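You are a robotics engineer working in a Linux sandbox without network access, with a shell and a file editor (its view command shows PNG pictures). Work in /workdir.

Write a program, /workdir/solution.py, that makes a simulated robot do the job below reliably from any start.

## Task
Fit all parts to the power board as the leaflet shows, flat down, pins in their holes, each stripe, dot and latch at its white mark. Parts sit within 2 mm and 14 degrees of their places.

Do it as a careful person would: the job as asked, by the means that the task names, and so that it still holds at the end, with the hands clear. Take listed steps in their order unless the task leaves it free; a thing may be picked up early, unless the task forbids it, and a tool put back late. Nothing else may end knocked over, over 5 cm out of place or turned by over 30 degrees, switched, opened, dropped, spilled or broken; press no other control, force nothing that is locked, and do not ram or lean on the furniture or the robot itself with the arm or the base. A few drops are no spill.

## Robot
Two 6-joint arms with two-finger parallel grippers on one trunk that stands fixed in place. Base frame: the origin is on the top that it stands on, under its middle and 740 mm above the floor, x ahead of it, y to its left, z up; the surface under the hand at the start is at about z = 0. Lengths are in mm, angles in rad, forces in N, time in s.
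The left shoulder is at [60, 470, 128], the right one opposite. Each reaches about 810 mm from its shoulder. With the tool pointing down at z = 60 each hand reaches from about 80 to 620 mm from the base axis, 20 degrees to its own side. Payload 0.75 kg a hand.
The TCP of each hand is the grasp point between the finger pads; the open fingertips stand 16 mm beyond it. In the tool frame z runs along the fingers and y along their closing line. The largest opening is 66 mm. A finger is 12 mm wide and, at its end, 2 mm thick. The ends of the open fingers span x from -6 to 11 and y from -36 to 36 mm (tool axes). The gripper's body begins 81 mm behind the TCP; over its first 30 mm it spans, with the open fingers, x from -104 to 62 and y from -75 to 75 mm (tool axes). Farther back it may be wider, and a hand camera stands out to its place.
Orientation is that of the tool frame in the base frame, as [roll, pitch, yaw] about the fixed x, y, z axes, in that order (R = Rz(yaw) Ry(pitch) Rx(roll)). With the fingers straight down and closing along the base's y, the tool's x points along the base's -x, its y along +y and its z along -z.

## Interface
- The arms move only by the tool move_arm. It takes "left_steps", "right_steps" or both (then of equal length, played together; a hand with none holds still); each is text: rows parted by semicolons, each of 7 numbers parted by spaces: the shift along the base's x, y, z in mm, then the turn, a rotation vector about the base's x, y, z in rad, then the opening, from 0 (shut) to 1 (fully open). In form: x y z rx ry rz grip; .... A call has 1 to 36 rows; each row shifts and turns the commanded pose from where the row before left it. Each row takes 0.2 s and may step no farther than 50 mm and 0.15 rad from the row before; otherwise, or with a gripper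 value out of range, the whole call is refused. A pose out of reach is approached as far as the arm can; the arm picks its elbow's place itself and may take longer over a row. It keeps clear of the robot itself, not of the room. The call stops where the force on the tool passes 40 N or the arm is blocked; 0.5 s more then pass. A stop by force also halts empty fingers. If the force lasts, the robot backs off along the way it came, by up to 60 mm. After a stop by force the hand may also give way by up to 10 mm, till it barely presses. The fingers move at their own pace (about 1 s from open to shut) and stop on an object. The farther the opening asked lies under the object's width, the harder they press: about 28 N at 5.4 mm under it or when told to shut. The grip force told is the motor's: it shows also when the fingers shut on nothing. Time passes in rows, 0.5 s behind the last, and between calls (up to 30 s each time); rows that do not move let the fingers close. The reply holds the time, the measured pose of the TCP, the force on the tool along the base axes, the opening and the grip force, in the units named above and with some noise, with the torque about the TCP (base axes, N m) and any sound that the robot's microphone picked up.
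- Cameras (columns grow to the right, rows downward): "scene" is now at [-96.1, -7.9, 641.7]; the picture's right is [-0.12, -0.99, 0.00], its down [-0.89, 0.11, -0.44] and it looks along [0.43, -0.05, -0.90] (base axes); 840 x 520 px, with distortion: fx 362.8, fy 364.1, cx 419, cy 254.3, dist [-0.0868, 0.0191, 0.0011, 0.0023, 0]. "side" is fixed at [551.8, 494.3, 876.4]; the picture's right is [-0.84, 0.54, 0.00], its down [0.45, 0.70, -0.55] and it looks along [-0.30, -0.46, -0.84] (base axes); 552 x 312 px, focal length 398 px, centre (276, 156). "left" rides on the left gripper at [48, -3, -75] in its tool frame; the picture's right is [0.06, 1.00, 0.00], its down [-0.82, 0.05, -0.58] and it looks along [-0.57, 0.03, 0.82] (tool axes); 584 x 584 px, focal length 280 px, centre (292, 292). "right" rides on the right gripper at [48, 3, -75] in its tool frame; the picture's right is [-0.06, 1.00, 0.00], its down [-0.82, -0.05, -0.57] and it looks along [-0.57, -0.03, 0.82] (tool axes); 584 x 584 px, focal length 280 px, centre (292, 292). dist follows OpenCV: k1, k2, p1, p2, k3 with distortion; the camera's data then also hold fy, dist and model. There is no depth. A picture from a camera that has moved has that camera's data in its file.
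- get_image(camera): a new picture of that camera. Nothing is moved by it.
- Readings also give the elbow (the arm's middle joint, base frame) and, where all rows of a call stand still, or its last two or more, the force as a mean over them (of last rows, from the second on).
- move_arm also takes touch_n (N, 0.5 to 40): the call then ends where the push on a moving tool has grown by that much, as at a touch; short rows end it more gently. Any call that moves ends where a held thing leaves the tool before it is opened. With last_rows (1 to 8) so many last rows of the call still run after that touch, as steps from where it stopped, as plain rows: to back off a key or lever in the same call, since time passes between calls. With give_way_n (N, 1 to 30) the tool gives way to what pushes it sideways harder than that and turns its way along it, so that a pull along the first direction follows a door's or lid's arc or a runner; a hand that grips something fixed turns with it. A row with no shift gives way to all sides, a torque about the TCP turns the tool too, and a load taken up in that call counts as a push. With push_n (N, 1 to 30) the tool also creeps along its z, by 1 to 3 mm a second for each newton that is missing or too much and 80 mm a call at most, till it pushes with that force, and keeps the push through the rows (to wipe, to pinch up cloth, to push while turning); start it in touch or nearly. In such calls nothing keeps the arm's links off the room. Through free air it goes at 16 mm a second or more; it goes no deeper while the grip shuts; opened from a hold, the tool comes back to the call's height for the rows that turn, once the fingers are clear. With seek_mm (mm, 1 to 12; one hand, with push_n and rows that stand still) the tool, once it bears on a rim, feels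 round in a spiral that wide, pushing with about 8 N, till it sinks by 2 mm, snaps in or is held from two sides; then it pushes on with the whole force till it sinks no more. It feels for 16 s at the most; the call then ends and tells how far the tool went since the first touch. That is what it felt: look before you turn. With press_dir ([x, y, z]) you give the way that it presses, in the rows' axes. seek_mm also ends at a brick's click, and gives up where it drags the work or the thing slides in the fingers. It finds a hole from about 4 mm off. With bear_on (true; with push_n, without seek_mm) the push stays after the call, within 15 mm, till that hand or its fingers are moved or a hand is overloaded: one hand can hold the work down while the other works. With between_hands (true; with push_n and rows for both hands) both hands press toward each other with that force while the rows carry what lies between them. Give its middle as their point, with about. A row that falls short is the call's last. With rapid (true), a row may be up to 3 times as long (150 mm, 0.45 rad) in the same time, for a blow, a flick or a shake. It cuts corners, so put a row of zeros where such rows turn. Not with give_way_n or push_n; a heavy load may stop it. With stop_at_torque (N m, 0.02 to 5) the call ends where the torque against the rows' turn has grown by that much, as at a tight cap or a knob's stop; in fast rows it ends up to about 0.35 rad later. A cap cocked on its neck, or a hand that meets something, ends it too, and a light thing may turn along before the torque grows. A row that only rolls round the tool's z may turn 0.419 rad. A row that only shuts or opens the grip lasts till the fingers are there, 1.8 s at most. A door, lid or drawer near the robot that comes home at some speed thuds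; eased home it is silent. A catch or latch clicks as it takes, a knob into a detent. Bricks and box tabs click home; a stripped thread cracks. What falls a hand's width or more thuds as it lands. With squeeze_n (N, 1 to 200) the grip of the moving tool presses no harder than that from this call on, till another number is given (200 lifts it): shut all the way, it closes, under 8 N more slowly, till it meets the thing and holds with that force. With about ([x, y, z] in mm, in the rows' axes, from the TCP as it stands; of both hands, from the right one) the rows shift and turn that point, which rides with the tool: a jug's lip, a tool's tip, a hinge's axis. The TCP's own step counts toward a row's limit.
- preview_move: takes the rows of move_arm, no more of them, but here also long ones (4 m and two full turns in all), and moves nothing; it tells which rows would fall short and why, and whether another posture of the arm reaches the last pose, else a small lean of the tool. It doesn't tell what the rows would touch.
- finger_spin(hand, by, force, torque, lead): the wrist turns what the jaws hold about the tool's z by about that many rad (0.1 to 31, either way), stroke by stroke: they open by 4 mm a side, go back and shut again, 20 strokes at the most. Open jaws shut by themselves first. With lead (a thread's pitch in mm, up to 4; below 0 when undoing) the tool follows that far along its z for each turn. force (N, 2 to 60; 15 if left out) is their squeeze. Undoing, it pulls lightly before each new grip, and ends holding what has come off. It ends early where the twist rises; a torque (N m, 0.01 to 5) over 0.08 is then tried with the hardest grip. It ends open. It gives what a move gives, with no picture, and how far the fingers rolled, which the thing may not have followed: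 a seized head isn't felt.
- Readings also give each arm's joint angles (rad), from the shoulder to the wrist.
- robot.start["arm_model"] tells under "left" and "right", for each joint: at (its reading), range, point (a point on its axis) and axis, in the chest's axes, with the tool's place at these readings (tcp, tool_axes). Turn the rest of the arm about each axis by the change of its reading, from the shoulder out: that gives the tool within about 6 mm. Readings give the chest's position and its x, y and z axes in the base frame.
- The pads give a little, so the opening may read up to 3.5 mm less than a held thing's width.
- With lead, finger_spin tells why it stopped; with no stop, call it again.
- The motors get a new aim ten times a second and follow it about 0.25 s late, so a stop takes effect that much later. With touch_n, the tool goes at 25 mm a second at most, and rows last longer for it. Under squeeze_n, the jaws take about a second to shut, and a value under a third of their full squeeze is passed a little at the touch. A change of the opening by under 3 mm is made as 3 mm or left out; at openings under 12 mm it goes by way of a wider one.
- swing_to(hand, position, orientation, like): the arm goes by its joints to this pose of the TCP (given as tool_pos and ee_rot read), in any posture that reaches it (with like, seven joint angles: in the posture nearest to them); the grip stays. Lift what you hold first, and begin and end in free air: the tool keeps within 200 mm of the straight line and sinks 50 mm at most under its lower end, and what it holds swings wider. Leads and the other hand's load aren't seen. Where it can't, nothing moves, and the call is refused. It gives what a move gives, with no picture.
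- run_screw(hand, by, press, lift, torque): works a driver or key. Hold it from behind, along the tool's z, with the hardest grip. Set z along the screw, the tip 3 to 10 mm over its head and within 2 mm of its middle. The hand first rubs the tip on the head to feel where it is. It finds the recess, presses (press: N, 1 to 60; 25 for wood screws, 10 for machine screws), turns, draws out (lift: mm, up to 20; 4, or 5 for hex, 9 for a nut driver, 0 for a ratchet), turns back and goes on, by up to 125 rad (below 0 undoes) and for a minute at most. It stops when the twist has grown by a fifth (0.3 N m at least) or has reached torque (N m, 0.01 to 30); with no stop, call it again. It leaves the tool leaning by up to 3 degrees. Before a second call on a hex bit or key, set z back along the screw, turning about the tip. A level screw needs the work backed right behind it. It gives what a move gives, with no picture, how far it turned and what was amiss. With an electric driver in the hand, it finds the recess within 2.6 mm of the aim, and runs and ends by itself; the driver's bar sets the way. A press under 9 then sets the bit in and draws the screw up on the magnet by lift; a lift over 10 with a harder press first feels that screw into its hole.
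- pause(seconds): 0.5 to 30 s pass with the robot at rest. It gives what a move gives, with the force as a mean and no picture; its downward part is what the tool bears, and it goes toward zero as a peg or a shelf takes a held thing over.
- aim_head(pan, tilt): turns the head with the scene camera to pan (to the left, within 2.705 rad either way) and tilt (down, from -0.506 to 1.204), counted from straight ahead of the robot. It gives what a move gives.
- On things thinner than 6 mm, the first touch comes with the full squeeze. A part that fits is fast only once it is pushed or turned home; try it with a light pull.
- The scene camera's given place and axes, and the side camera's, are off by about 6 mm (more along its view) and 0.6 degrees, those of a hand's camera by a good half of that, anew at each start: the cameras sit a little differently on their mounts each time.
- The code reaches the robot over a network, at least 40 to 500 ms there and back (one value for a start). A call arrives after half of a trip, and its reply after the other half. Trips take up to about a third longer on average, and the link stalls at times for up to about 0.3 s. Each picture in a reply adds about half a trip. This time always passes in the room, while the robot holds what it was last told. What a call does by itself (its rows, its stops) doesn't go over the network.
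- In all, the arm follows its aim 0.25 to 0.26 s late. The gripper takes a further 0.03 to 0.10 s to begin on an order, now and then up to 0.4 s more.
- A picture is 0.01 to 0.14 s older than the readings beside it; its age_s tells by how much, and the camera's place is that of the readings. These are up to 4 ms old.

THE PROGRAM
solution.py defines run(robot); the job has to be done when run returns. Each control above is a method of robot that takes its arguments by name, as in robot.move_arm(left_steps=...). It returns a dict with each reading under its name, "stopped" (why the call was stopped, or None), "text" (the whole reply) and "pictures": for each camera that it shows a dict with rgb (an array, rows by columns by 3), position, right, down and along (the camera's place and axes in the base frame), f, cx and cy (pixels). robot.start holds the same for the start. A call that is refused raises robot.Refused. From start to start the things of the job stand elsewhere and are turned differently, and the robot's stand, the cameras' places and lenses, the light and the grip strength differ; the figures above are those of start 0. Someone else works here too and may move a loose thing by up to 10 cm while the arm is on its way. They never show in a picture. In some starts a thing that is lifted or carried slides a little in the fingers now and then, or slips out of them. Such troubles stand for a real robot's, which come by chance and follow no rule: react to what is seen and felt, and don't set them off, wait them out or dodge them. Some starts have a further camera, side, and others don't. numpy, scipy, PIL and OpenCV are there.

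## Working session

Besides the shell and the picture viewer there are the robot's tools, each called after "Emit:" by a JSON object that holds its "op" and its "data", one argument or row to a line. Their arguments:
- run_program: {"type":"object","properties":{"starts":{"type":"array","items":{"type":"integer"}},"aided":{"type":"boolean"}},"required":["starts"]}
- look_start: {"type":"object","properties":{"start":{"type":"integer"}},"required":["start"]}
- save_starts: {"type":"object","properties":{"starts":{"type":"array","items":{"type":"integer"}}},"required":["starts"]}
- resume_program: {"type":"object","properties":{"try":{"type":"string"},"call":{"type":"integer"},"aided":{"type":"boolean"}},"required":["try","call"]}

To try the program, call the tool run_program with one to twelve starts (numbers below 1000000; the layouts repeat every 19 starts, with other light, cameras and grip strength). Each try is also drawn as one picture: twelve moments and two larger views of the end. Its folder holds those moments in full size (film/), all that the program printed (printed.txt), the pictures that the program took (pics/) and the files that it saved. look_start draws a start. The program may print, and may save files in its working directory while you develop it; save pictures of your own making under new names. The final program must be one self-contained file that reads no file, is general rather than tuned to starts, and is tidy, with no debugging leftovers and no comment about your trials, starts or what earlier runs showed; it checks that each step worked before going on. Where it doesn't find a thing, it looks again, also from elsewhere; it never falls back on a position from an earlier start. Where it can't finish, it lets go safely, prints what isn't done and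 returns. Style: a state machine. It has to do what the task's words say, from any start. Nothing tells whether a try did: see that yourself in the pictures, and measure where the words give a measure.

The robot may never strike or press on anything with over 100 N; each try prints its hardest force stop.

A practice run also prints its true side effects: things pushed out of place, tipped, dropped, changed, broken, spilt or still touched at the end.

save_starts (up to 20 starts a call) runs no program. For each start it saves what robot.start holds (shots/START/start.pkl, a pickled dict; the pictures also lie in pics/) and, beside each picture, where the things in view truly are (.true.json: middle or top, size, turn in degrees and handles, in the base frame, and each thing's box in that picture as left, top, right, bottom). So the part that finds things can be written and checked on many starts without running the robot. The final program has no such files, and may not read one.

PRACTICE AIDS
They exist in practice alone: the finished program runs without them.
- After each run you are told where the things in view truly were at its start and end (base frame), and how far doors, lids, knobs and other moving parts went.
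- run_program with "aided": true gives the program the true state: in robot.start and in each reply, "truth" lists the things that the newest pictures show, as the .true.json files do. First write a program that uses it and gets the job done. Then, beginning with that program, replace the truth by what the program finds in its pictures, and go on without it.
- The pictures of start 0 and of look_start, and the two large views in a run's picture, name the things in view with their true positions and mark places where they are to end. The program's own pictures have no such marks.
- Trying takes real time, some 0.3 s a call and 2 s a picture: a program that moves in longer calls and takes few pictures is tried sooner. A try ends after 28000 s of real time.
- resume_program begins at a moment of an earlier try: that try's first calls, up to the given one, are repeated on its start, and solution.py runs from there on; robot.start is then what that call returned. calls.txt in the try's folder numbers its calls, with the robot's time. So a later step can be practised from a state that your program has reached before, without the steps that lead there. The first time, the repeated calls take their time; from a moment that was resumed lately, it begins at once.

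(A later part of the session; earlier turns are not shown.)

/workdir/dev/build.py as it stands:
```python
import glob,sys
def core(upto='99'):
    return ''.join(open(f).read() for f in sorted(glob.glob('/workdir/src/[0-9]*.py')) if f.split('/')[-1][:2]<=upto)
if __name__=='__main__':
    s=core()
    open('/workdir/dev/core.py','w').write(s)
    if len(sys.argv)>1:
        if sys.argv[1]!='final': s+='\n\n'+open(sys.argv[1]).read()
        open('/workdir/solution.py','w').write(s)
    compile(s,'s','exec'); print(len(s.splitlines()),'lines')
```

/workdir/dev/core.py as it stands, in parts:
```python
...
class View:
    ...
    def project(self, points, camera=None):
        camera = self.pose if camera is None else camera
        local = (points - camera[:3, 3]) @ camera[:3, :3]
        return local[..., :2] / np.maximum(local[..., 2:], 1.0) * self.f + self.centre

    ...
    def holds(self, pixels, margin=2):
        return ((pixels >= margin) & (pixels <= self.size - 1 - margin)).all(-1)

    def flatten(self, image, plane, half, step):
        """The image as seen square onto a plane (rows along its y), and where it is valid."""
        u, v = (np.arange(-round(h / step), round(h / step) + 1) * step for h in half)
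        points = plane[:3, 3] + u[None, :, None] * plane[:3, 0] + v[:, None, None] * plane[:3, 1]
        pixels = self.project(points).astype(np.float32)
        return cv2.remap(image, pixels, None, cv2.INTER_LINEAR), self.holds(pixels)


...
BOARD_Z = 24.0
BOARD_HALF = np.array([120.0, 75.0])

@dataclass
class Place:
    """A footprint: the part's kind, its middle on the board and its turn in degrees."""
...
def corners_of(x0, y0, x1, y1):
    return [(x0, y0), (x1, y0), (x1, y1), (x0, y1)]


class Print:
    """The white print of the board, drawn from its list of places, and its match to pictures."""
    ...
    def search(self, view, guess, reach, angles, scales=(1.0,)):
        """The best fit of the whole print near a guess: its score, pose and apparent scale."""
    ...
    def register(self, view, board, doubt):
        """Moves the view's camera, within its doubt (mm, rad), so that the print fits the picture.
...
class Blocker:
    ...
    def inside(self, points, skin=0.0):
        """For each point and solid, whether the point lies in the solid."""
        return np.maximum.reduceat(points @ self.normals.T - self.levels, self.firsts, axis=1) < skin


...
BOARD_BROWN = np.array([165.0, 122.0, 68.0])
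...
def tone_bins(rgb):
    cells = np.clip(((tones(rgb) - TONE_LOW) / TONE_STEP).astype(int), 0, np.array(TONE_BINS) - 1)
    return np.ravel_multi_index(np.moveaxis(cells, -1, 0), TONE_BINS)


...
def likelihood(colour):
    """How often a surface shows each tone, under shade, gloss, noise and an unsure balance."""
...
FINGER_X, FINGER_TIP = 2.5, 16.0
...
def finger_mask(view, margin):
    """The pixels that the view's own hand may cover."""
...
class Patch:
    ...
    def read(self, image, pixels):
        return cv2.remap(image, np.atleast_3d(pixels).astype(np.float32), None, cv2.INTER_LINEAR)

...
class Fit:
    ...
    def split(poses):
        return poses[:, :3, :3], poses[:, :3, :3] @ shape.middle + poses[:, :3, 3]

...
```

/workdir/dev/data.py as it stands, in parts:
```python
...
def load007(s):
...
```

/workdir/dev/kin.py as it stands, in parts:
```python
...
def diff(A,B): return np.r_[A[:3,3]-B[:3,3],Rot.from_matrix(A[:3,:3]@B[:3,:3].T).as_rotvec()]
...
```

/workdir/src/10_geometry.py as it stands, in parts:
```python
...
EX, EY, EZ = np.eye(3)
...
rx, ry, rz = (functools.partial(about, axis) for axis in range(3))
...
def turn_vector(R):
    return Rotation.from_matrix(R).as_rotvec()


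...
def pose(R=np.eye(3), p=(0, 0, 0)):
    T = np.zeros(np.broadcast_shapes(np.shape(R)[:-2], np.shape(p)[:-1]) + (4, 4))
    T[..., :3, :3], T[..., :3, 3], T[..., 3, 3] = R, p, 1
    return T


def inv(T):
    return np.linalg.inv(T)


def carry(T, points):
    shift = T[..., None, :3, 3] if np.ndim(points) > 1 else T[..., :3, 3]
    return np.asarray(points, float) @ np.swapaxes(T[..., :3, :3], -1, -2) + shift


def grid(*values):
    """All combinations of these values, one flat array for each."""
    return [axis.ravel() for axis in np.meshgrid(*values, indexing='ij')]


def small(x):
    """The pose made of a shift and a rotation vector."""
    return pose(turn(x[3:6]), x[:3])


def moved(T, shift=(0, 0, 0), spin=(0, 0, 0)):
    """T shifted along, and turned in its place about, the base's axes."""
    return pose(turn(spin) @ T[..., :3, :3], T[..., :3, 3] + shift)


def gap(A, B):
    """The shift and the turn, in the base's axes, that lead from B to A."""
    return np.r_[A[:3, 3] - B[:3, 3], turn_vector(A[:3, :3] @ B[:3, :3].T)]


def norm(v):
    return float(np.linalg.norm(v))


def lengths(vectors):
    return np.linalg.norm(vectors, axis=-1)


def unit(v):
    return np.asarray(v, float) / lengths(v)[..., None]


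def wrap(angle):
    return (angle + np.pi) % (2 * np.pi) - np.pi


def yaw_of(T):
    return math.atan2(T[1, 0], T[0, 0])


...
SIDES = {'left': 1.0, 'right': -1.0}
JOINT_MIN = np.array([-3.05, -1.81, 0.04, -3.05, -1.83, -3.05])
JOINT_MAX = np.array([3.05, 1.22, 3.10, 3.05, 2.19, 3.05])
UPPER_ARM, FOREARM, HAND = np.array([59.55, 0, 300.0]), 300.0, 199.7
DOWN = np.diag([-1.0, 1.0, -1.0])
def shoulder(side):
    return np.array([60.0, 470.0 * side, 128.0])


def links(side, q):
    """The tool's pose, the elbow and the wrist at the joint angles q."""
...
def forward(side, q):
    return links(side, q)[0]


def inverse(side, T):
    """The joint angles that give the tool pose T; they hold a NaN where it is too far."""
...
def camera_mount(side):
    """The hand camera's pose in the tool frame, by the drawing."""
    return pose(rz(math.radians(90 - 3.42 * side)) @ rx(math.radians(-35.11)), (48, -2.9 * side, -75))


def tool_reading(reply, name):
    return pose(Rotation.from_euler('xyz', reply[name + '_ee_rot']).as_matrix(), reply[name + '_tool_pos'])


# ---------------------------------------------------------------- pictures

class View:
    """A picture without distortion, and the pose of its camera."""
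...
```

```bash
cd /workdir; cat > src/45_room.py <<'E'


# ---------------------------------------------------------------- what is in the way

MAT_Z, FOAM_Z = 8.0, 14.0
MAT_HALF, FOAM_HALF, FOAM_Y = (150.0, 315.0), (119.0, 80.0), 234.0
LEAFLET = pose(ry(math.radians(30)), (168.5, 0, 0))  # on the station, with its x into the sheet
AMPLE = 15.0  # a clearance that is as good as any


@dataclass
class Block:
    """A box or, if round, a drum about its z axis."""
    pose: np.ndarray
    half: np.ndarray
    round: bool = False

    def __post_init__(self):
        self.half = np.array(self.half, float)
        self.span = abs(self.pose[:3, :3]) @ self.half

    def distance(self, points):
        """How far the points are outside; negative inside."""
        local = abs((points - self.pose[:3, 3]) @ self.pose[:3, :3])
        if self.round:
            local[..., 0], local[..., 1] = np.hypot(local[..., 0], local[..., 1]), 0
        local -= self.half
        return lengths(local.clip(0)) + local.max(-1).clip(None, 0)


def slab(frame, half, top, at=(0, 0), is_round=False):
    """A block that reaches from far under the table up to top."""
    return Block(pose(rz(yaw_of(frame)), (*carry(frame, (*at, 0))[:2], top - 200)), (*half, 200), is_round)


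def clearance(blocks, points, radii=0.0):
    """The least gap between the blocks and each set of balls, up to AMPLE."""
    flat = points.reshape(-1, 3)
    radii = np.broadcast_to(radii, points.shape[:-1]).ravel()
    low, high = (np.ascontiguousarray(flat.T + sign * (radii + AMPLE)) for sign in (-1, 1))
    gaps = np.full(len(flat), AMPLE)
    for block in blocks:
        near = np.flatnonzero(low[2] < block.pose[2, 3] + block.span[2])
        for axis in (0, 1):
            middle, span = block.pose[axis, 3], block.span[axis]
            near = near[(low[axis, near] < middle + span) & (high[axis, near] > middle - span)]
        if len(near):
            gaps[near] = np.minimum(gaps[near], block.distance(flat[near]) - radii[near])
    return gaps.reshape(points.shape[:-1]).min(-1)


@functools.cache
def hand_balls():
    """Balls that cover the shut hand and its margin: places, radii and how each moves as it opens."""
    balls = []
    for sign, back in itertools.product((-1, 1), (0, 3, 7, 11, 16, 22, 29, 37, 46, 56, 66, 76, 87)):
        half = min(5.5 + 0.33 * back, 25)
        balls += [(FINGER_X + x, sign * y, FINGER_TIP - back, 0.05 * back, sign / 2)
                  for x in np.linspace(-half, half, 3 if back < 10 else 4) for y in (0.07 * back, 2 + 0.28 * back)]
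    rail = [*zip(*grid((-25, -8, 10, 27), np.linspace(-76, 76, 11), [-71])),
            *zip(*grid((-25, 27), np.linspace(-76, 76, 7), [-105]))]
    camera = zip(*grid((38, 60), (-10, 10), (-70, -95)))
    housing = [(x, y, z) for x, z in ((-45, -100), (-62, -97), (-75, -91), (-87, -86), (-97, -102), (-106, -117),
                                      (-85, -130)) for y in (-23, -8, 8, 23)]
    balls += [(*point, 4, 0) for point in (*rail, *camera, *housing)]
    balls += [(0, 0, z, 42, 0) for z in (-130, -165, -200, -235)]
    balls = np.array(balls, float)
    return balls[:, :3], balls[:, 3], balls[:, 4:] * EY


@dataclass
class Part:
    shape: Shape
    pose: np.ndarray
    sure: bool = False  # whether its turn is known, and not only where it lies
    place: Place = None  # once it is fitted

    @property
    def middle(self):
        return carry(self.pose, self.shape.middle)

    @property
    def block(self):
        if not self.sure:
            return Block(pose(p=self.middle), (self.shape.radius, self.shape.radius, self.shape.radius), True)
        low, high = self.shape.hull.min(0), self.shape.hull.max(0)
        return Block(self.pose @ pose(p=(low + high) / 2), (high - low) / 2, self.shape.round)


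class Room:
    """The work station, the board and the parts, as far as they are known."""

    def __init__(self, station, board):
        self.station, self.board, self.parts = station, board, []

    def floors(self):
        """The table, the mat, the two foams and the board in its holder."""
        return [slab(pose(), (2000, 2000), 0), slab(self.station, MAT_HALF, MAT_Z),
                *(slab(self.station, FOAM_HALF, FOAM_Z, (0, y)) for y in (-FOAM_Y, FOAM_Y)),
                slab(self.board, BOARD_HALF + 14, BOARD_Z)]

    def floor_at(self, points):
        below = np.asarray(points) * [1, 1, 0] - 20 * EZ
        return np.max([(floor.pose[2, 3] + floor.half[2]) * (floor.distance(below) < 0)
                       for floor in self.floors()], axis=0)

    def fixtures(self):
        """The leaflets, the wall, the rag, the board's clamps, the camera's pole and the arms' feet."""
        return [Block(self.station @ LEAFLET @ pose(p=(200, 0, 0)), (200, 2000, 2000)),
                slab(self.station, (2000, 200), 300, (0, -765)),
                slab(self.station, (150, 120), 45, (0, 510)),
                *(slab(self.board, (7, 7), BOARD_Z + 5, at) for at in corners_of(*-BOARD_HALF, *BOARD_HALF)),
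                Block(pose(), (42, 42, 2000), True), slab(pose(), (52, 52), 25, is_round=True),
                *(slab(pose(p=shoulder(side)), (110, 110), 170, is_round=True) for side in SIDES.values())]

    def blocks(self, *without):
        return self.floors() + self.fixtures() + [part.block for part in self.parts if part not in without]
E
sed -i 's/^@dataclass\nclass Part/X/' src/45_room.py
python3 - <<'E'
s=open('/workdir/src/45_room.py').read()
s=s.replace("@dataclass\nclass Part:","@dataclass(eq=False)\nclass Part:")
open('/workdir/src/45_room.py','w').write(s)
E
cat > src/50_arm.py <<'E'


# ---------------------------------------------------------------- one arm

FULL_OPENING = 66.0


class Setback(Exception):
    """A step did not go as planned."""


def twist_at(point, origin, axes):
    """How a shift along, and a turn about, these axes at origin move a pose at point."""
    J = np.zeros((6, 6))
    J[:3, :3] = J[3:, 3:] = axes
    J[:3, 3:] = np.cross(axes.T, point - origin).T
    return J


def cheapest(costs, penalties, batch=24, limit=np.inf):
    """The index with the least sum of cost and penalty, and that sum; penalties are dear to work out."""
    order, best = np.argsort(costs), None
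    for first in range(0, len(order), batch):
        some = order[first:first + batch]
        some = some[costs[some] < limit]
        if not len(some):
            break
        totals = costs[some] + penalties(some)
        if totals.min() < limit:
            best, limit = some[totals.argmin()], totals.min()
    return best, limit


class Arm:
    """An arm. Its joint angles are as the motors read them; its poses are the true ones, once calibrated."""
    PARK = np.array([0.1, -0.5, 1.7, 0, 1.7, 0])

    def __init__(self, robot, name):
        self.robot, self.name, self.side = robot, name, SIDES[name]
        self.errors = np.zeros(18)  # of its base (6), its joints' zeros (6) and its camera's mount (6)
        self.bias = np.zeros(6)  # of the joints' readings against those that come with a picture
        self.edge = np.zeros(6)  # where each joint's command lies in its play, from -1 to 1
        self.grip, self.gain = FULL_OPENING, np.ones(3)
        self.load = np.zeros((0, 3))  # the corners of what it holds, in the tool frame
        self.take(robot.start)

    def take(self, reply):
        self.reply, self.opening = reply, reply[self.name + '_opening']
        self.q = np.delete(reply[self.name + '_joint angles'], 2) + self.bias

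    def tool_at(self, q):
        return small(self.errors[:6]) @ forward(self.side, q + self.errors[6:12])

    def joints_for(self, T):
        return inverse(self.side, inv(small(self.errors[:6])) @ T) - self.errors[6:12]

    @property
    def mount(self):
        return small(self.errors[12:]) @ camera_mount(self.side)

    @property
    def tool(self):
        return self.tool_at(self.q)

    def look(self):
        view = View(self.robot.get_image(camera=self.name)['pictures'][self.name])
        change = wrap(inverse(self.side, view.told @ inv(camera_mount(self.side))) - self.q)
        if abs(change).max() < 0.1:
            self.bias, self.q = self.bias + 0.3 * change, self.q + change
        view.q, view.tool, view.opening, view.gain = self.q, self.tool, self.opening, self.gain
        view.pose = view.tool @ self.mount
        return view

    def jacobian(self, q, point):
        """How each of the errors moves a pose at this point that rides on the hand."""
        q = q + self.errors[6:12]
        T, elbow, wrist = links(self.side, q)
        s, upper = -self.side, rz(-self.side * q[0])
        fore = upper @ ry(q[1] + q[2])
        axes = np.array([s * EZ, upper[:, 1], upper[:, 1], s * fore[:, 2],
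                         (fore @ rz(s * q[3]))[:, 1], s * T[:3, 2]])
        pivots = np.array([shoulder(self.side)] * 2 + [elbow] + [wrist] * 3)
        return np.c_[twist_at(point, np.zeros(3), np.eye(3)), np.r_[np.cross(axes, point - pivots).T, axes.T],
                     twist_at(point, T[:3, 3], T[:3, :3])]

    def strain(self, q):
        """A cost that grows toward the ends of the joints' ranges and the singular postures."""
        room = np.minimum(q - JOINT_MIN, JOINT_MAX - q)
        room[..., 4] = np.minimum(room[..., 4], q[..., 4] + self.errors[10] - JOINT_MIN[4])
        cost = ((1 - room / (0.1, 0.2, 0.3, 0.5, 0.4, 0.3)).clip(0) ** 2).sum(-1) + 0.15 * q[..., 3] ** 2
        return np.where((room > 0).all(-1), cost, np.inf)

    def clearance(self, blocks, q, opening=None, load=None):
        """How far the arm and its load keep from the blocks in each of these postures."""
        points, radii, spread = hand_balls()
        load = self.load if load is None else load
        points = np.vstack([points + spread * (self.grip_width if opening is None else opening), load])
        T, elbow, wrist = links(self.side, q + self.errors[6:12])
        forearm = wrist[..., None, :] + np.linspace(0.15, 0.6, 4)[:, None] * (elbow - wrist)[..., None, :]
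        points = carry(small(self.errors[:6]), np.concatenate([carry(T, points), forearm], -2))
        return clearance(blocks, points, np.r_[radii, np.zeros(len(load)), [35] * 4])

    @property
    def grip_width(self):
        return max(self.grip, self.opening)

    @staticmethod
    def friction(q):
        """How far gravity takes each joint past its command, and half the play about that."""
        reach = ry(q[1])[0] @ UPPER_ARM
        return (np.array([0, 13.8 + 0.055 * reach, 6.5, 0, 0, 0]) / 1000,
                np.array([3, 15.4 + 0.028 * reach, 8.5, 3, 4.5, 4]) / 1000)

    def command_for(self, q, edge):
        sag, play = self.friction(q)
        return q - sag + play * edge

    def rows(self, start, end, stride):
        for count in itertools.count(1):
            poses = forward(self.side, np.linspace(start, end, count + 1))
            steps = np.c_[np.diff(poses[:, :3, 3], axis=0), turn_vector(poses[1:, :3, :3] @ inv(poses[:-1])[:, :3, :3])]
            if lengths(steps[:, :3]).max() <= stride and lengths(steps[:, 3:]).max() <= 0.14:
                return list(steps)

    def play(self, steps, **options):
        for first in range(0, len(steps), 36):
            text = '; '.join('%.3f %.3f %.3f %.6f %.6f %.6f %.4f' % (*step, self.grip / FULL_OPENING)
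                             for step in steps[first:first + 36])
            self.take(self.robot.move_arm(**{self.name + '_steps': text}, **options))
            if self.reply['stopped'] or 'out of reach' in self.reply['text']:
                self.edge = np.zeros(6)
                raise Setback(self.reply['stopped'] or 'the arm fell short')

    def move(self, path, stride=45.0, share=1.0, rest=0):
        """Goes by the joints through these postures, taking up this share of their play as they reverse."""
        start, q, edge, steps = self.q, self.q, self.edge, []
        aim = first = self.command_for(q, edge)
        for goal in path:
            turned = np.where(abs(goal - q) > 0.0007, np.sign(goal - q), edge)
            slack = share * (turned - edge) * self.friction(q)[1]
            if abs(slack).max() > 0.01 and abs(goal - q).max() > 0.01:
                steps += self.rows(aim, aim + slack, stride)
                aim, slack = aim + slack, 0
            end = aim + slack + self.command_for(goal, turned) - self.command_for(q, turned)
            steps += self.rows(aim, end, stride)
            far, aim, q, edge = abs(goal - q) > 0.01, end, goal, turned
        self.play(steps + [np.zeros(6)] * rest)
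        sag, play = self.friction(self.q)
        self.edge = np.where(far, edge, ((aim - self.q + sag) / play).clip(-1, 1))

    def line(self, goal, stride=12.0, **options):
        """Goes straight to this pose of the tool."""
        way = gap(goal, self.tool)
        shares = np.linspace(0, 1, 2 + int(norm(way[:3]) / 25))[1:]
        path = self.joints_for(np.array([moved(self.tool, share * way[:3], share * way[3:]) for share in shares]))
        if not abs(np.diff([self.q, *path], axis=0)).max() < 0.8:
            raise Setback('no straight way')
        self.move(path, stride, **options)

    def set_grip(self, width):
        self.grip = float(np.clip(width, 0, FULL_OPENING))
        self.play([np.zeros(6)])

    def route(self, blocks, goal):
        """Postures that lead to goal with room to spare, or None."""
        least = self.clearance(blocks, np.array([self.q, goal]))
        ends = self.tool_at(np.array([self.q, goal]))
        inward = -unit((ends[:, :3, 3] - shoulder(self.side)) * [1, 1, 0])
        paths = []
        for height, back in ((0, 0), (70, 0), (110, 0), (110, 50), (170, 70), (240, 120)):
            rise = (height - ends[:, 2, 3]).clip(0)
            vias = self.joints_for(moved(ends, rise[:, None] * EZ + back * inward))
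            paths.append([self.q, *vias[rise + back > 0], goal])
        paths += [[*path[:2], self.PARK, *path[-2:]] for path in paths[3:]]
        for path in paths:
            if np.isnan(path).any():
                continue
            postures = np.vstack([np.linspace(a, b, 2 + int(abs(b - a).max() / 0.03)) for a, b in zip(path, path[1:])])
            tips = self.tool_at(postures)[:, :3, 3]
            needed = np.minimum(least - 0.5 + 0.25 * lengths(tips[:, None] - ends[:, :3, 3]), 12).min(1)
            if (self.clearance(blocks, postures) >= needed).all():
                return path[1:]
        return None

    def travel(self, blocks, goal, then=()):
        path = self.route(blocks, goal)
        if path is None:
            raise Setback('no free way')
        self.move([*path, *then])

    def swing(self, q):
        T = forward(self.side, q)
        self.take(self.robot.swing_to(hand=self.name, position=T[:3, 3].tolist(),
                                      orientation=Rotation.from_matrix(T[:3, :3]).as_euler('xyz').tolist(),
                                      like=np.insert(q, 2, 0).tolist()))

    def viewpoints(self, target, ranges, rng, count=700):
        """Postures at random whose camera has the target in view, and where the camera then is."""
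        outward = math.atan2(*(target - shoulder(self.side))[1::-1])
        R = (rz(outward) @ ry(rng.uniform(-0.9, 0.55, count)) @ rx(rng.normal(0, 0.25, count))
             @ rz(rng.uniform(-np.pi, np.pi, count)) @ DOWN)
        seen = unit(np.c_[rng.uniform(-0.1, 0.1, count), rng.uniform(-0.4, 0, count), np.ones(count)])
        local = carry(self.mount, seen * rng.uniform(*ranges, (count, 1)))
        tools = pose(R, target - np.einsum('nij,nj->ni', R, local))
        return self.joints_for(tools), carry(tools, self.mount[:3, 3])


def calibrate(arms, sightings, board):
    """Fits the arms' errors and the board's pose to the cameras' poses as the board showed them."""
    doubt = np.r_[[3] * 3, [0.006] * 3, [0.008, 0.02, 0.02, 0.06, 0.06, 0.06], [4] * 3, [0.008] * 3]
    weight = 1 / np.r_[np.tile(doubt, len(arms)), 100, 100, 1]
    noise, focus = np.repeat([0.15, 0.0006], 3), pose(p=(0, 0, 110))
    for damping in (100, 30, 10, 3, 2, 2):
        A, b, misses = [np.diag(weight)], [-weight * np.r_[np.ravel([a.errors for a in arms]), 0, 0, 0]], []
        for arm, q, camera in sightings:
            expected = arm.tool_at(q) @ arm.mount @ focus
            miss = gap(board @ camera @ focus, expected) / noise
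            J, first = np.zeros((6, len(weight))), 18 * arms.index(arm)
            J[:, first:first + 18] = arm.jacobian(q, expected[:3, 3])
            J[:, -3:] = -twist_at(expected[:3, 3], board[:3, 3], np.eye(3))[:, [0, 1, 5]]
            misses.append(norm(miss) / 6 ** 0.5)
            trust = 1 / math.hypot(1, misses[-1] / damping)
            A.append(trust * J / noise[:, None])
            b.append(trust * miss)
        x = np.linalg.lstsq(np.vstack(A), np.concatenate(b), rcond=None)[0]
        for k, arm in enumerate(arms):
            arm.errors = arm.errors + x[18 * k:18 * k + 18]
        board = moved(board, (x[-3], x[-2], 0), x[-1] * EZ)
    return board, np.array(misses)
E
python3 - <<'E'
s=open('/workdir/src/10_geometry.py').read()
s=s.replace('''JOINT_MIN = np.array([-3.05, -1.81, 0.04, -3.05, -1.83, -3.05])
JOINT_MAX = np.array([3.05, 1.22, 3.10, 3.05, 2.19, 3.05])''','''# The ranges in which the joints are used: clear of the robot itself and of singular postures.
JOINT_MIN = np.array([-0.5, -0.75, 0.36, -1.9, 0.2, -2.95])
JOINT_MAX = np.array([1.31, 1.16, 2.7, 1.9, 2.12, 2.95])''')
a=s.index('def tool_reading'); b=s.index('# ---------------------------------------------------------------- pictures')
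s=s[:a]+s[b:]
open('/workdir/src/10_geometry.py','w').write(s)
E
cd dev; export PYTHONPATH=.:$PYTHONPATH; python3 build.py; python3 - <<'E'
from data import *
good,edge=pickle.load(open('../tmp/keep.pkl','rb')); G=np.array(good);E=np.array(edge)
print(G.min(0),G.max(0)); print(len(G),len(E))
for q in E[E[:,0]<1.32]: print(q.round(2),forward(1,q)[:3,3].round(),links(1,q)[1].round())
for s in range(19):
    st=pickle.load(open(f'/workdir/shots/{s}/start.pkl','rb')); print(s,st['left_tool_pos'],st['right_tool_pos'],st['head pan, tilt'],list(st['pictures']),st['chest position'])
E
```

```text
1287 lines
[-0.61 -1.    0.43 -2.72  0.18 -2.99] [1.35 1.04 2.89 2.64 2.07 3.02]
284 216
[ 0.54 -0.73  2.62  0.01  1.32  0.23] [158. 408.  97.] [-74. 551. 391.]
[ 0.19 -0.65  2.57  0.15  1.47 -2.11] [152. 423. 108.] [-73. 496. 402.]
[ 0.82 -0.27  2.44 -0.07  1.44  2.37] [162. 380.  86.] [ 44. 487. 433.]
[ 1.05 -0.23  2.58 -0.35  1.04  2.14] [191. 360.  37.] [ 54. 480. 434.]
[ 0.61 -0.45  2.61  0.03  0.98  1.05] [197. 368.  56.] [ -2. 513. 424.]
[-0.19 -0.54  2.9   0.91  1.22 -2.24] [162. 339.  74.] [-40. 451. 416.]
[ 0.5  -0.28  2.51  0.14  1.19 -2.37] [185. 373.  58.] [ 37. 482. 433.]
0 [320.7, 151.3, 222.4] [272.2, -99.7, 271.9] [-0.122, 1.119] ['scene', 'right', 'left', 'side'] [-0.1, -0.0, 128.0]
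1 [342.9, 89.3, 221.4] [321.4, -149.6, 250.2] [-0.337, 0.979] ['scene', 'right', 'left', 'side'] [-0.1, -0.1, 128.1]
2 [369.2, 266.2, 223.4] [343.3, -87.6, 221.5] [-0.091, 0.908] ['scene', 'right', 'left', 'side'] [-0.1, -0.1, 127.8]
3 [361.7, 209.8, 222.7] [336.9, -108.9, 222.0] [-0.058, 1.201] ['scene', 'right', 'left', 'side'] [-0.0, 0.1, 127.9]
4 [333.4, 119.0, 221.8] [331.8, -123.8, 222.3] [-0.075, 0.99] ['scene', 'right', 'left', 'side'] [0.1, 0.0, 128.0]
5 [319.2, 154.7, 256.8] [326.3, -138.0, 244.6] [-0.195, 1.164] ['scene', 'right', 'left', 'side'] [-0.1, -0.1, 127.9]
6 [274.4, 94.7, 282.9] [296.0, -194.6, 258.6] [-0.161, 1.009] ['scene', 'right', 'left', 'side'] [-0.2, -0.0, 127.9]
7 [315.0, 163.0, 278.4] [343.2, -86.9, 221.9] [-0.253, 1.012] ['scene', 'right', 'left', 'side'] [-0.0, 0.3, 128.1]
8 [325.1, 140.7, 223.3] [332.1, -121.9, 223.3] [-0.106, 1.129] ['scene', 'right', 'left', 'side'] [0.2, -0.1, 127.9]
9 [290.5, 203.3, 289.4] [350.0, -55.8, 220.6] [-0.251, 1.159] ['scene', 'right', 'left', 'side'] [0.0, 0.1, 127.8]
10 [340.3, 243.8, 266.9] [351.3, -49.5, 222.5] [0.045, 1.077] ['scene', 'right', 'left', 'side'] [-0.0, -0.0, 128.1]
11 [319.1, 154.7, 222.5] [366.3, -201.5, 223.2] [-0.038, 1.108] ['scene', 'right', 'left', 'side'] [-0.1, -0.0, 128.1]
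12 [318.3, 155.4, 223.6] [362.4, -209.1, 223.0] [-0.262, 1.011] ['scene', 'right', 'left', 'side'] [0.1, 0.0, 128.0]
13 [338.7, 103.6, 221.5] [316.7, -159.2, 223.1] [0.016, 1.023] ['scene', 'right', 'left', 'side'] [0.1, 0.0, 127.8]
14 [341.8, 95.2, 222.3] [362.8, -209.0, 222.7] [0.047, 1.084] ['scene', 'right', 'left', 'side'] [-0.1, 0.1, 128.0]
15 [352.9, 225.0, 249.8] [281.6, -68.1, 252.7] [-0.133, 1.201] ['scene', 'right', 'left', 'side'] [-0.0, 0.2, 128.1]
16 [330.0, 128.6, 222.1] [317.6, -155.9, 222.9] [-0.038, 1.004] ['scene', 'right', 'left', 'side'] [0.0, 0.1, 127.9]
17 [319.9, 151.4, 223.0] [346.2, -73.4, 222.2] [0.253, 1.157] ['scene', 'right', 'left', 'side'] [-0.0, -0.1, 127.9]
18 [325.8, 139.1, 222.7] [341.8, -92.1, 222.0] [0.209, 1.068] ['scene', 'right', 'left', 'side'] [0.0, -0.2, 128.0]
```

```bash
cd /workdir; cat > src/55_survey.py <<'E'


# ---------------------------------------------------------------- finding the station and the parts

def balance(views, board):
    """The gains that give the board its usual brown in one camera's views."""
    points = carry(board, np.transpose(grid(np.arange(-110, 111, 7), np.arange(-65, 66, 7), [0])))
    colours = []
    for view in views:
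        pixels = view.project(points)
        x, y = pixels[view.holds(pixels)].round().astype(int).T
        colours.append(view.rgb[y, x][~finger_mask(view, 3)[y, x]])
    return BOARD_BROWN / np.median(np.vstack(colours), axis=0)


def find_station(views, step, angles):
    """The pose at which the two foams cover most of the pink in the views, and the share that is pink."""
    plane, half, pink = pose(p=(330, 0, FOAM_Z)), np.array([300, 460]), 0.0
    is_pink = likelihood('foam') > sum(likelihood(colour) for colour in ('table', 'mat', 'paper', 'board', 'cloth'))
    for view in views:
        votes = np.where(is_pink[tone_bins(view.rgb * view.gain)], 1, -1) * ~finger_mask(view, 3)
        flat, valid = view.flatten(votes.astype(np.float32), plane, half, step)
        pink = pink + flat * valid
    pink, best = pink.clip(-1, 1), (-np.inf, None)
    middle, size, apart = half / step, 2 * np.round(np.array(FOAM_HALF) / step).astype(int) + 1, round(FOAM_Y / step)
    for angle in angles:
        turned = cv2.warpAffine(pink, cv2.getRotationMatrix2D(middle, math.degrees(angle), 1), pink.shape[::-1])
        cover = cv2.blur(turned, size, borderType=cv2.BORDER_CONSTANT)
        _, score, _, at = cv2.minMaxLoc(cover[2 * apart:] + cover[:-2 * apart])
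        if score > best[0]:
            shift = (np.add(at, (0, apart)) - middle) * step
            best = score, plane @ pose(rz(angle)) @ pose(p=(*shift, -FOAM_Z))
    return best[1], best[0] / 4 + 0.5
E
cat > dev/x4.py <<'E'
import pickle, time, os
np.set_printoptions(precision=2,suppress=True,linewidth=190)
LOGF=None
def P(*a):
    global LOGF
    if LOGF is None: LOGF=open('out.txt','w')
    print(*a,file=LOGF,flush=True)

def scene_view(robot): return View(robot.get_image(camera='scene')['pictures']['scene'])

def look_at(arm, room, rng, target, ranges, cost):
    blocks=room.blocks()+[slab(pose(),(2000,2000),45)]
    q,eyes=arm.viewpoints(target,ranges,rng)
    costs=arm.strain(q)+cost(np.nan_to_num(q),eyes)
    for _ in range(8):
        k,_=cheapest(costs,lambda some: np.where(arm.clearance(blocks,q[some])>=AMPLE,0,np.inf))
        if k is None: break
        path=arm.route(blocks,q[k])
        if path is not None:
            arm.move(path); return arm.look()
        costs[k]=np.inf
    raise Setback('no view')

def run(robot):
    t0=time.process_time(); rng=np.random.default_rng(0); LOG=[]
    arms=[Arm(robot,h) for h in SIDES]
    for a in arms: a.swing(a.PARK)
    robot.aim_head(pan=0.0,tilt=1.1)
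    pr=Print(); sv=scene_view(robot)
    sc,board,_=pr.search(sv,pose(p=(310,0,24)),180,np.radians(np.arange(0,360,4)))
    sv.gain=balance([sv],board); station,share=find_station([sv],2.0,np.radians(np.arange(-20,21,1)))
    P('board',sc,board[:3,3],np.degrees(yaw_of(board)),'station',station[:3,3],np.degrees(yaw_of(station)),share)
    room=Room(station,board); S=[]; LOG.append(('scene','scene',sv))
    for a in arms:
        views=[]
        for k in range(7):
            target=carry(room.board,(rng.uniform(-50,50),rng.uniform(-30,30),0))
            seen=np.array([v.q for v in views]+[a.q])
            def cost(q,eyes):
                return 0.5*abs(q-a.q).max(1)-lengths((q[:,None]-seen)*[2,1,1,1,1,0.6]).min(1).clip(0,1.2)*bool(views)+3*(0.75-unit(eyes-target)[:,2]).clip(0)
            v=look_at(a,room,rng,target,(230,270) if k<2 else (170,240),cost); views.append(v)
            sc,Bs,scale=pr.search(v,room.board,60,np.radians(np.arange(-9,10,3)),(0.88,0.94,1,1.06,1.13))
            c=v.pose[:3,3]; Bs[:3,3]=c+(Bs[:3,3]-c)/scale; v.pose=room.board@inv(Bs)@v.pose
            pts,pix=pr.register(v,room.board,(20,0.1))
            if len(pts)>25:
                S.append((a,v.q,inv(room.board)@v.pose)); room.board,m=calibrate(arms,S,room.board)
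            P(a.name,k,'%.2f'%sc,len(pts),v.q,v.tool[:3,3],a.reply['time_s']); LOG.append(('calib',a.name,v))
        P(a.name,'calib',m,a.errors*np.repeat([1,1e3,57.3,57.3,1,1e3],3),room.board[:3,3],np.degrees(yaw_of(room.board)))
        for x,y in ((110,70),(110,290),(-30,350),(-170,270),(-190,90)):
            target=carry(room.station,(x,y*a.side,10))
            v=look_at(a,room,rng,target,(250,280),lambda q,eyes: 0.3*abs(q-a.q).max(1)+6*(1-unit(eyes-target)[:,2]))
            P(a.name,'survey',v.q,v.tool[:3,3],v.pose[:3,3],a.reply['time_s']); LOG.append(('survey',a.name,v))
        a.travel(room.blocks(),a.PARK)
    for pan in (0.45,-0.45):
        robot.aim_head(pan=pan,tilt=1.1); LOG.append(('scene','scene',scene_view(robot)))
    for tag,name,v in LOG:
        for a in arms:
            if a.name==name:
                v.tool=a.tool_at(v.q); v.pose=v.tool@a.mount
    pickle.dump(dict(views=[(t,n,v.__dict__) for t,n,v in LOG],errors=[a.errors for a in arms],board=room.board,station=station),open('log.pkl','wb'))
    P('cpu',time.process_time()-t0)
E
cd dev; export PYTHONPATH=.:$PYTHONPATH; python3 build.py x4.py; python3 - <<'E'
from data import *
pr=Print()
for s in (0,1,8,17):
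    arms,board,W,views=load007(s); v=[v for v in views if v.name=='scene'][0]
    sc,b,_=pr.search(v,pose(p=(310,0,24)),180,np.radians(np.arange(0,360,4))); v.gain=balance([v],b); t=time.time()
    st,share=find_station([v],2.0,np.radians(np.arange(-20,21,1))); print(s,v.gain,st[:3,3],np.degrees(yaw_of(st)),share,time.time()-t,b[:3,3])
    room=Room(st,board); a=arms['left']; a.q=a.PARK; rng=np.random.default_rng(0); t=time.time()
    q,eyes=a.viewpoints(board[:3,3],(170,240),rng); c=a.strain(q); print(np.isfinite(c).sum(),time.time()-t); t=time.time()
    ok=np.isfinite(c); cl=a.clearance(room.blocks(),q[ok]); print((cl>=AMPLE).sum(),time.time()-t); t=time.time()
    print(a.route(room.blocks(),q[ok][cl>=AMPLE][0]),time.time()-t)
E
```

```text
1383 lines
0 [0.92 1.03 1.08] [290.  16.   0.] 0.0 0.8824623823165894 0.15243244171142578 [297.38  17.57  24.  ]
387 0.0013840198516845703
379 0.020576000213623047
[array([0.97, 0.12, 2.04, 1.09, 0.25, 1.64])] 0.004994392395019531
1 [0.9  0.87 0.92] [350. -36.   0.] 0.0 0.9360069632530212 0.06274271011352539 [353.34 -37.51  24.  ]
313 0.0011751651763916016
297 0.014892816543579102
[array([ 1.27,  0.75,  0.76, -0.33,  1.71,  0.25])] 0.004165172576904297
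8 [0.97 0.99 0.99] [308. -44.   0.] 0.0 0.9399379789829254 0.0742337703704834 [260.03 -46.92  24.  ]
265 0.0015108585357666016
260 0.015355348587036133
[array([1.14, 0.19, 1.94, 0.97, 0.27, 1.75])] 0.005285024642944336
17 [0.66 0.65 0.63] [300.  10.   0.] 0.0 0.8961390852928162 0.06289958953857422 [260.97  15.26  24.  ]
400 0.001119375228881836
393 0.01870417594909668
[array([1.  , 0.05, 2.15, 1.3 , 0.3 , 1.48])] 0.004433155059814453
```

```bash
cd /workdir/dev; export PYTHONPATH=.:$PYTHONPATH; python3 - <<'E'
s=open('x4.py').read()
s=s.replace("        a.travel(room.blocks(),a.PARK)\n","        if int(os.getcwd().split('start')[-1])<4: fine(a,room,rng)\n        a.travel(room.blocks(),a.PARK)\n")
s+='''
def nudge(a,shift,share):
    sag,play=a.friction(a.q); aim=a.command_for(a.q,a.edge); T0=a.tool; A=forward(a.side,aim)
    step=np.array(shift,float)
    for _ in range(30):
        change=inverse(a.side,moved(A,step))-aim
        real=change-change.clip(-share*play*(1+a.edge),share*play*(1-a.edge))
        miss=shift-(a.tool_at(a.q+real)-T0)[:3,3]
        step[:2]+=0.8*miss[:2]
    n=int(np.ceil(norm(step)/4)); a.play([np.r_[step/n,0,0,0]]*n)
    return aim+change

def fine(a,room,rng):
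    for k in range(12):
        while True:
            T=pose(rz(rng.uniform(-3.1,3.1))@DOWN,carry(room.board,(rng.uniform(-105,105),rng.uniform(-55,55),45)))
            if a.strain(a.joints_for(T))<0.5 and a.strain(a.joints_for(moved(T,(0,0,45))))<1: break
        a.travel(room.blocks(),a.joints_for(moved(T,(0,0,45))),then=[a.joints_for(moved(T,(0,0,30))),a.joints_for(moved(T,(0,0,16)))]); a.look()
        out=unit((T[:3,3]-shoulder(a.side))*[1,1,0]); B=np.array([out,np.cross(EZ,out),EZ]); E=[]
        e=gap(a.tool,T); E.append(B@e[:3]-[0,0,16])
        for h in (8,3,3,3,0):
            goal=moved(T,(0,0,h))
            if len(E)in(3,4): goal[2,3]=a.tool[2,3]
            if k%3==0: a.line(goal,stride=4,share=0.8)
            elif k%3==1:
                aim=nudge(a,goal[:3,3]-a.tool[:3,3],0.8)
            else:
                q=a.joints_for(moved(a.tool,goal[:3,3]-a.tool[:3,3])); a.move([q],stride=4,share=0.8)
            a.look()
            if k%3==1: sag,play=a.friction(a.q); a.edge=((aim-a.q+sag)/play).clip(-1,1)
            E.append(B@(a.tool-goal)[:3,3])
        P('fine',a.name,k%3,'%.0f'%norm((T[:3,3]-shoulder(a.side))[:2]),np.array(E).ravel().round(2).tolist(),(gap(a.tool,T)[3:]*1e3).round().tolist())
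'''
open('x4.py','w').write(s)
E
python3 build.py x4.py
```

```text
1416 lines
```

Emit:
{"op": "run_program", "data": {
  "starts": [0,1,2,3]
}}

```text
start 0: the program crashed; ended at 210 s after 194 calls; force stops 0; side effects: none; picture: runs/011_start0/film.png
truly, at the start (base frame, mm): power board middle [310.0, 10.0, 19.0], turned -90.0 degrees; mains connector middle [134.0, 234.0, 5.0], turned -56.0 degrees; output connector middle [430.0, -327.0, 6.0], turned 178.0 degrees; backlight connector middle [94.0, -184.0, 5.0], turned -18.0 degrees; relay middle [70.0, 115.0, 10.0], turned -26.0 degrees; drum choke middle [164.0, -52.0, 14.0], turned -81.0 degrees; film capacitor middle [164.0, 124.0, 14.0], turned -134.0 degrees; film capacitor middle [314.0, 336.0, 9.0], turned -1.0 degrees; line choke middle [305.0, 245.0, 23.0], turned -90.0 degrees; small transformer middle [305.0, 191.0, 21.0], turned 90.0 degrees; large transformer middle [441.0, 122.0, 23.0], turned 29.0 degrees; small capacitor middle [173.0, -351.0, 7.0], turned 9.0 degrees; small capacitor middle [471.0, -191.0, 13.0], turned 84.0 degrees; small capacitor middle [447.0, -260.0, 15.0], turned 3.0 degrees; small capacitor middle [317.0, -327.0, 6.0], turned -163.0 degrees; heat sink middle [390.0, 301.0, 28.0], turned 0.0 degrees
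truly, at the end (base frame, mm): power board middle [310.0, 10.0, 19.0], turned -90.0 degrees; mains connector middle [134.0, 234.0, 5.0], turned -56.0 degrees; output connector middle [430.0, -327.0, 6.0], turned 178.0 degrees; backlight connector middle [94.0, -184.0, 5.0], turned -18.0 degrees; relay middle [70.0, 115.0, 10.0], turned -26.0 degrees; drum choke middle [164.0, -52.0, 14.0], turned -81.0 degrees; film capacitor middle [164.0, 124.0, 14.0], turned -134.0 degrees; film capacitor middle [314.0, 336.0, 9.0], turned -1.0 degrees; line choke middle [305.0, 245.0, 23.0], turned -90.0 degrees; small transformer middle [305.0, 191.0, 21.0], turned 90.0 degrees; large transformer middle [441.0, 122.0, 23.0], turned 29.0 degrees; small capacitor middle [173.0, -351.0, 7.0], turned 9.0 degrees; small capacitor middle [471.0, -191.0, 13.0], turned 84.0 degrees; small capacitor middle [447.0, -260.0, 15.0], turned 3.0 degrees; small capacitor middle [317.0, -327.0, 6.0], turned -163.0 degrees; heat sink middle [390.0, 301.0, 28.0], turned 0.0 degrees
Traceback (most recent call last):
  File "solution.py", line 1373, in run
    v=look_at(a,room,rng,target,(250,280),lambda q,eyes: 0.3*abs(q-a.q).max(1)+6*(1-unit(eyes-target)[:,2]))
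  File "solution.py", line 1342, in look_at
    arm.move(path); return arm.look()
    ~~~~~~~~^^^^^^
  File "solution.py", line 1205, in move
    self.play(steps + [np.zeros(6)] * rest)
    ~~~~~~~~~^^^^^^^^^^^^^^^^^^^^^^^^^^^^^^
  File "solution.py", line 1190, in play
    raise Setback(self.reply['stopped'] or 'the arm fell short')
<run_path>.Setback: stopped in row 6 (right hand): the arm was blocked (upper arm on something outside); the commanded pose is now the measured one

start 1: the program ran to its end; ended at 355 s after 346 calls; force stops 0; side effects: none; picture: runs/011_start1/film.png
truly, at the start (base frame, mm): power board middle [360.0, -40.0, 19.0], turned -90.0 degrees; mains connector middle [185.0, 190.0, 5.0], turned -109.0 degrees; output connector middle [441.0, -329.0, 18.0], turned -90.0 degrees; backlight connector middle [261.0, -451.0, 5.0], turned -168.0 degrees; relay middle [173.0, 120.0, 10.0], turned -78.0 degrees; drum choke middle [240.0, -36.0, 15.0], turned -97.0 degrees; film capacitor middle [202.0, 41.0, 10.0], turned 71.0 degrees; film capacitor middle [355.0, 249.0, 22.0], turned 0.0 degrees; line choke middle [355.0, 195.0, 23.0], turned -90.0 degrees; small transformer middle [326.0, 138.0, 21.0], turned -123.0 degrees; large transformer middle [490.0, 138.0, 24.0], turned 146.0 degrees; small capacitor middle [152.0, -369.0, 7.0], turned 24.0 degrees; small capacitor middle [499.0, -116.0, 14.0], turned 103.0 degrees; small capacitor middle [471.0, -369.0, 8.0], turned -180.0 degrees; small capacitor middle [515.0, -325.0, 12.0], turned 66.0 degrees; heat sink middle [484.0, 244.0, 27.0], turned 103.0 degrees
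truly, at the end (base frame, mm): power board middle [360.0, -40.0, 19.0], turned -90.0 degrees; mains connector middle [185.0, 190.0, 5.0], turned -109.0 degrees; output connector middle [441.0, -329.0, 18.0], turned -90.0 degrees; backlight connector middle [261.0, -451.0, 5.0], turned -168.0 degrees; relay middle [173.0, 120.0, 10.0], turned -78.0 degrees; drum choke middle [240.0, -36.0, 15.0], turned -97.0 degrees; film capacitor middle [202.0, 41.0, 10.0], turned 71.0 degrees; film capacitor middle [355.0, 249.0, 22.0], turned 0.0 degrees; line choke middle [355.0, 195.0, 23.0], turned -90.0 degrees; small transformer middle [326.0, 138.0, 21.0], turned -123.0 degrees; large transformer middle [490.0, 138.0, 24.0], turned 146.0 degrees; small capacitor middle [152.0, -369.0, 7.0], turned 24.0 degrees; small capacitor middle [499.0, -116.0, 14.0], turned 103.0 degrees; small capacitor middle [471.0, -369.0, 8.0], turned -180.0 degrees; small capacitor middle [515.0, -325.0, 12.0], turned 66.0 degrees; heat sink middle [484.0, 244.0, 27.0], turned 103.0 degrees

start 2: the program crashed; ended at 233 s after 194 calls; force stops 0; side effects: none; picture: runs/011_start2/film.png
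truly, at the start (base frame, mm): power board middle [360.0, 10.0, 19.0], turned -90.0 degrees; mains connector middle [204.0, 296.0, 8.0], turned -104.0 degrees; output connector middle [318.0, -269.0, 19.0], turned -11.0 degrees; backlight connector middle [188.0, -274.0, 5.0], turned -131.0 degrees; relay middle [270.0, 191.0, 20.0], turned 0.0 degrees; drum choke middle [218.0, 148.0, 14.0], turned 170.0 degrees; film capacitor middle [240.0, 16.0, 14.0], turned 80.0 degrees; film capacitor middle [355.0, 299.0, 22.0], turned 0.0 degrees; line choke middle [355.0, 245.0, 23.0], turned -90.0 degrees; small transformer middle [388.0, 197.0, 21.0], turned -90.0 degrees; large transformer middle [488.0, 194.0, 24.0], turned 108.0 degrees; small capacitor middle [209.0, -346.0, 7.0], turned -77.0 degrees; small capacitor middle [321.0, -178.0, 23.0], turned 0.0 degrees; small capacitor middle [355.0, -225.0, 22.0], turned 0.0 degrees; small capacitor middle [506.0, -316.0, 13.0], turned -175.0 degrees; heat sink middle [466.0, 361.0, 9.0], turned -24.0 degrees
truly, at the end (base frame, mm): power board middle [360.0, 10.0, 19.0], turned -90.0 degrees; mains connector middle [204.0, 296.0, 8.0], turned -104.0 degrees; output connector middle [318.0, -269.0, 19.0], turned -11.0 degrees; backlight connector middle [188.0, -274.0, 5.0], turned -131.0 degrees; relay middle [270.0, 191.0, 20.0], turned 0.0 degrees; drum choke middle [218.0, 148.0, 14.0], turned 170.0 degrees; film capacitor middle [240.0, 16.0, 14.0], turned 80.0 degrees; film capacitor middle [355.0, 299.0, 22.0], turned 0.0 degrees; line choke middle [355.0, 245.0, 23.0], turned -90.0 degrees; small transformer middle [388.0, 197.0, 21.0], turned -90.0 degrees; large transformer middle [488.0, 194.0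, 24.0], turned 108.0 degrees; small capacitor middle [209.0, -346.0, 7.0], turned -77.0 degrees; small capacitor middle [321.0, -178.0, 23.0], turned 0.0 degrees; small capacitor middle [355.0, -225.0, 22.0], turned 0.0 degrees; small capacitor middle [506.0, -316.0, 13.0], turned -175.0 degrees; heat sink middle [466.0, 361.0, 9.0], turned -24.0 degrees
Traceback (most recent call last):
  File "solution.py", line 1373, in run
    v=look_at(a,room,rng,target,(250,280),lambda q,eyes: 0.3*abs(q-a.q).max(1)+6*(1-unit(eyes-target)[:,2]))
  File "solution.py", line 1342, in look_at
    arm.move(path); return arm.look()
    ~~~~~~~~^^^^^^
  File "solution.py", line 1205, in move
    self.play(steps + [np.zeros(6)] * rest)
    ~~~~~~~~~^^^^^^^^^^^^^^^^^^^^^^^^^^^^^^
  File "solution.py", line 1190, in play
    raise Setback(self.reply['stopped'] or 'the arm fell short')
<run_path>.Setback: stopped in row 4 (right hand): the arm was blocked (upper arm on something outside); the commanded pose is now the measured one

start 3: the program crashed; ended at 216 s after 194 calls; force stops 0; side effects: none; picture: runs/011_start3/film.png
truly, at the start (base frame, mm): power board middle [310.0, 10.0, 19.0], turned -90.0 degrees; mains connector middle [196.0, 336.0, 8.0], turned 179.0 degrees; output connector middle [312.0, -328.0, 6.0], turned 11.0 degrees; backlight connector middle [188.0, -410.0, 5.0], turned -10.0 degrees; relay middle [180.0, 195.0, 20.0], turned 35.0 degrees; drum choke middle [180.0, 36.0, 14.0], turned 37.0 degrees; film capacitor middle [154.0, 338.0, 10.0], turned 107.0 degrees; film capacitor middle [343.0, 260.0, 20.0], turned 177.0 degrees; line choke middle [305.0, 245.0, 23.0], turned -90.0 degrees; small transformer middle [438.0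, -69.0, 19.0], turned -34.0 degrees; large transformer middle [438.0, 42.0, 23.0], turned 135.0 degrees; small capacitor middle [94.0, -193.0, 7.0], turned 110.0 degrees; small capacitor middle [357.0, -175.0, 23.0], turned -174.0 degrees; small capacitor middle [443.0, -291.0, 14.0], turned 45.0 degrees; small capacitor middle [364.0, -284.0, 23.0], turned -106.0 degrees; heat sink middle [314.0, 364.0, 9.0], turned 16.0 degrees
truly, at the end (base frame, mm): power board middle [310.0, 10.0, 19.0], turned -90.0 degrees; mains connector middle [196.0, 336.0, 8.0], turned 179.0 degrees; output connector middle [312.0, -328.0, 6.0], turned 11.0 degrees; backlight connector middle [188.0, -410.0, 5.0], turned -10.0 degrees; relay middle [180.0, 195.0, 20.0], turned 35.0 degrees; drum choke middle [180.0, 36.0, 14.0], turned 37.0 degrees; film capacitor middle [154.0, 338.0, 10.0], turned 107.0 degrees; film capacitor middle [343.0, 260.0, 20.0], turned 177.0 degrees; line choke middle [305.0, 245.0, 23.0], turned -90.0 degrees; small transformer middle [438.0, -69.0, 19.0], turned -34.0 degrees; large transformer middle [438.0, 42.0, 23.0], turned 135.0 degrees; small capacitor middle [94.0, -193.0, 7.0], turned 110.0 degrees; small capacitor middle [357.0, -175.0, 23.0], turned -174.0 degrees; small capacitor middle [443.0, -291.0, 14.0], turned 45.0 degrees; small capacitor middle [364.0, -284.0, 23.0], turned -106.0 degrees; heat sink middle [314.0, 364.0, 9.0], turned 16.0 degrees
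Traceback (most recent call last):
  File "solution.py", line 1373, in run
    v=look_at(a,room,rng,target,(250,280),lambda q,eyes: 0.3*abs(q-a.q).max(1)+6*(1-unit(eyes-target)[:,2]))
  File "solution.py", line 1342, in look_at
    arm.move(path); return arm.look()
    ~~~~~~~~^^^^^^
  File "solution.py", line 1205, in move
    self.play(steps + [np.zeros(6)] * rest)
    ~~~~~~~~~^^^^^^^^^^^^^^^^^^^^^^^^^^^^^^
  File "solution.py", line 1190, in play
    raise Setback(self.reply['stopped'] or 'the arm fell short')
<run_path>.Setback: stopped in row 5 (right hand): the arm was blocked (upper arm on something outside); the commanded pose is now the measured one
```

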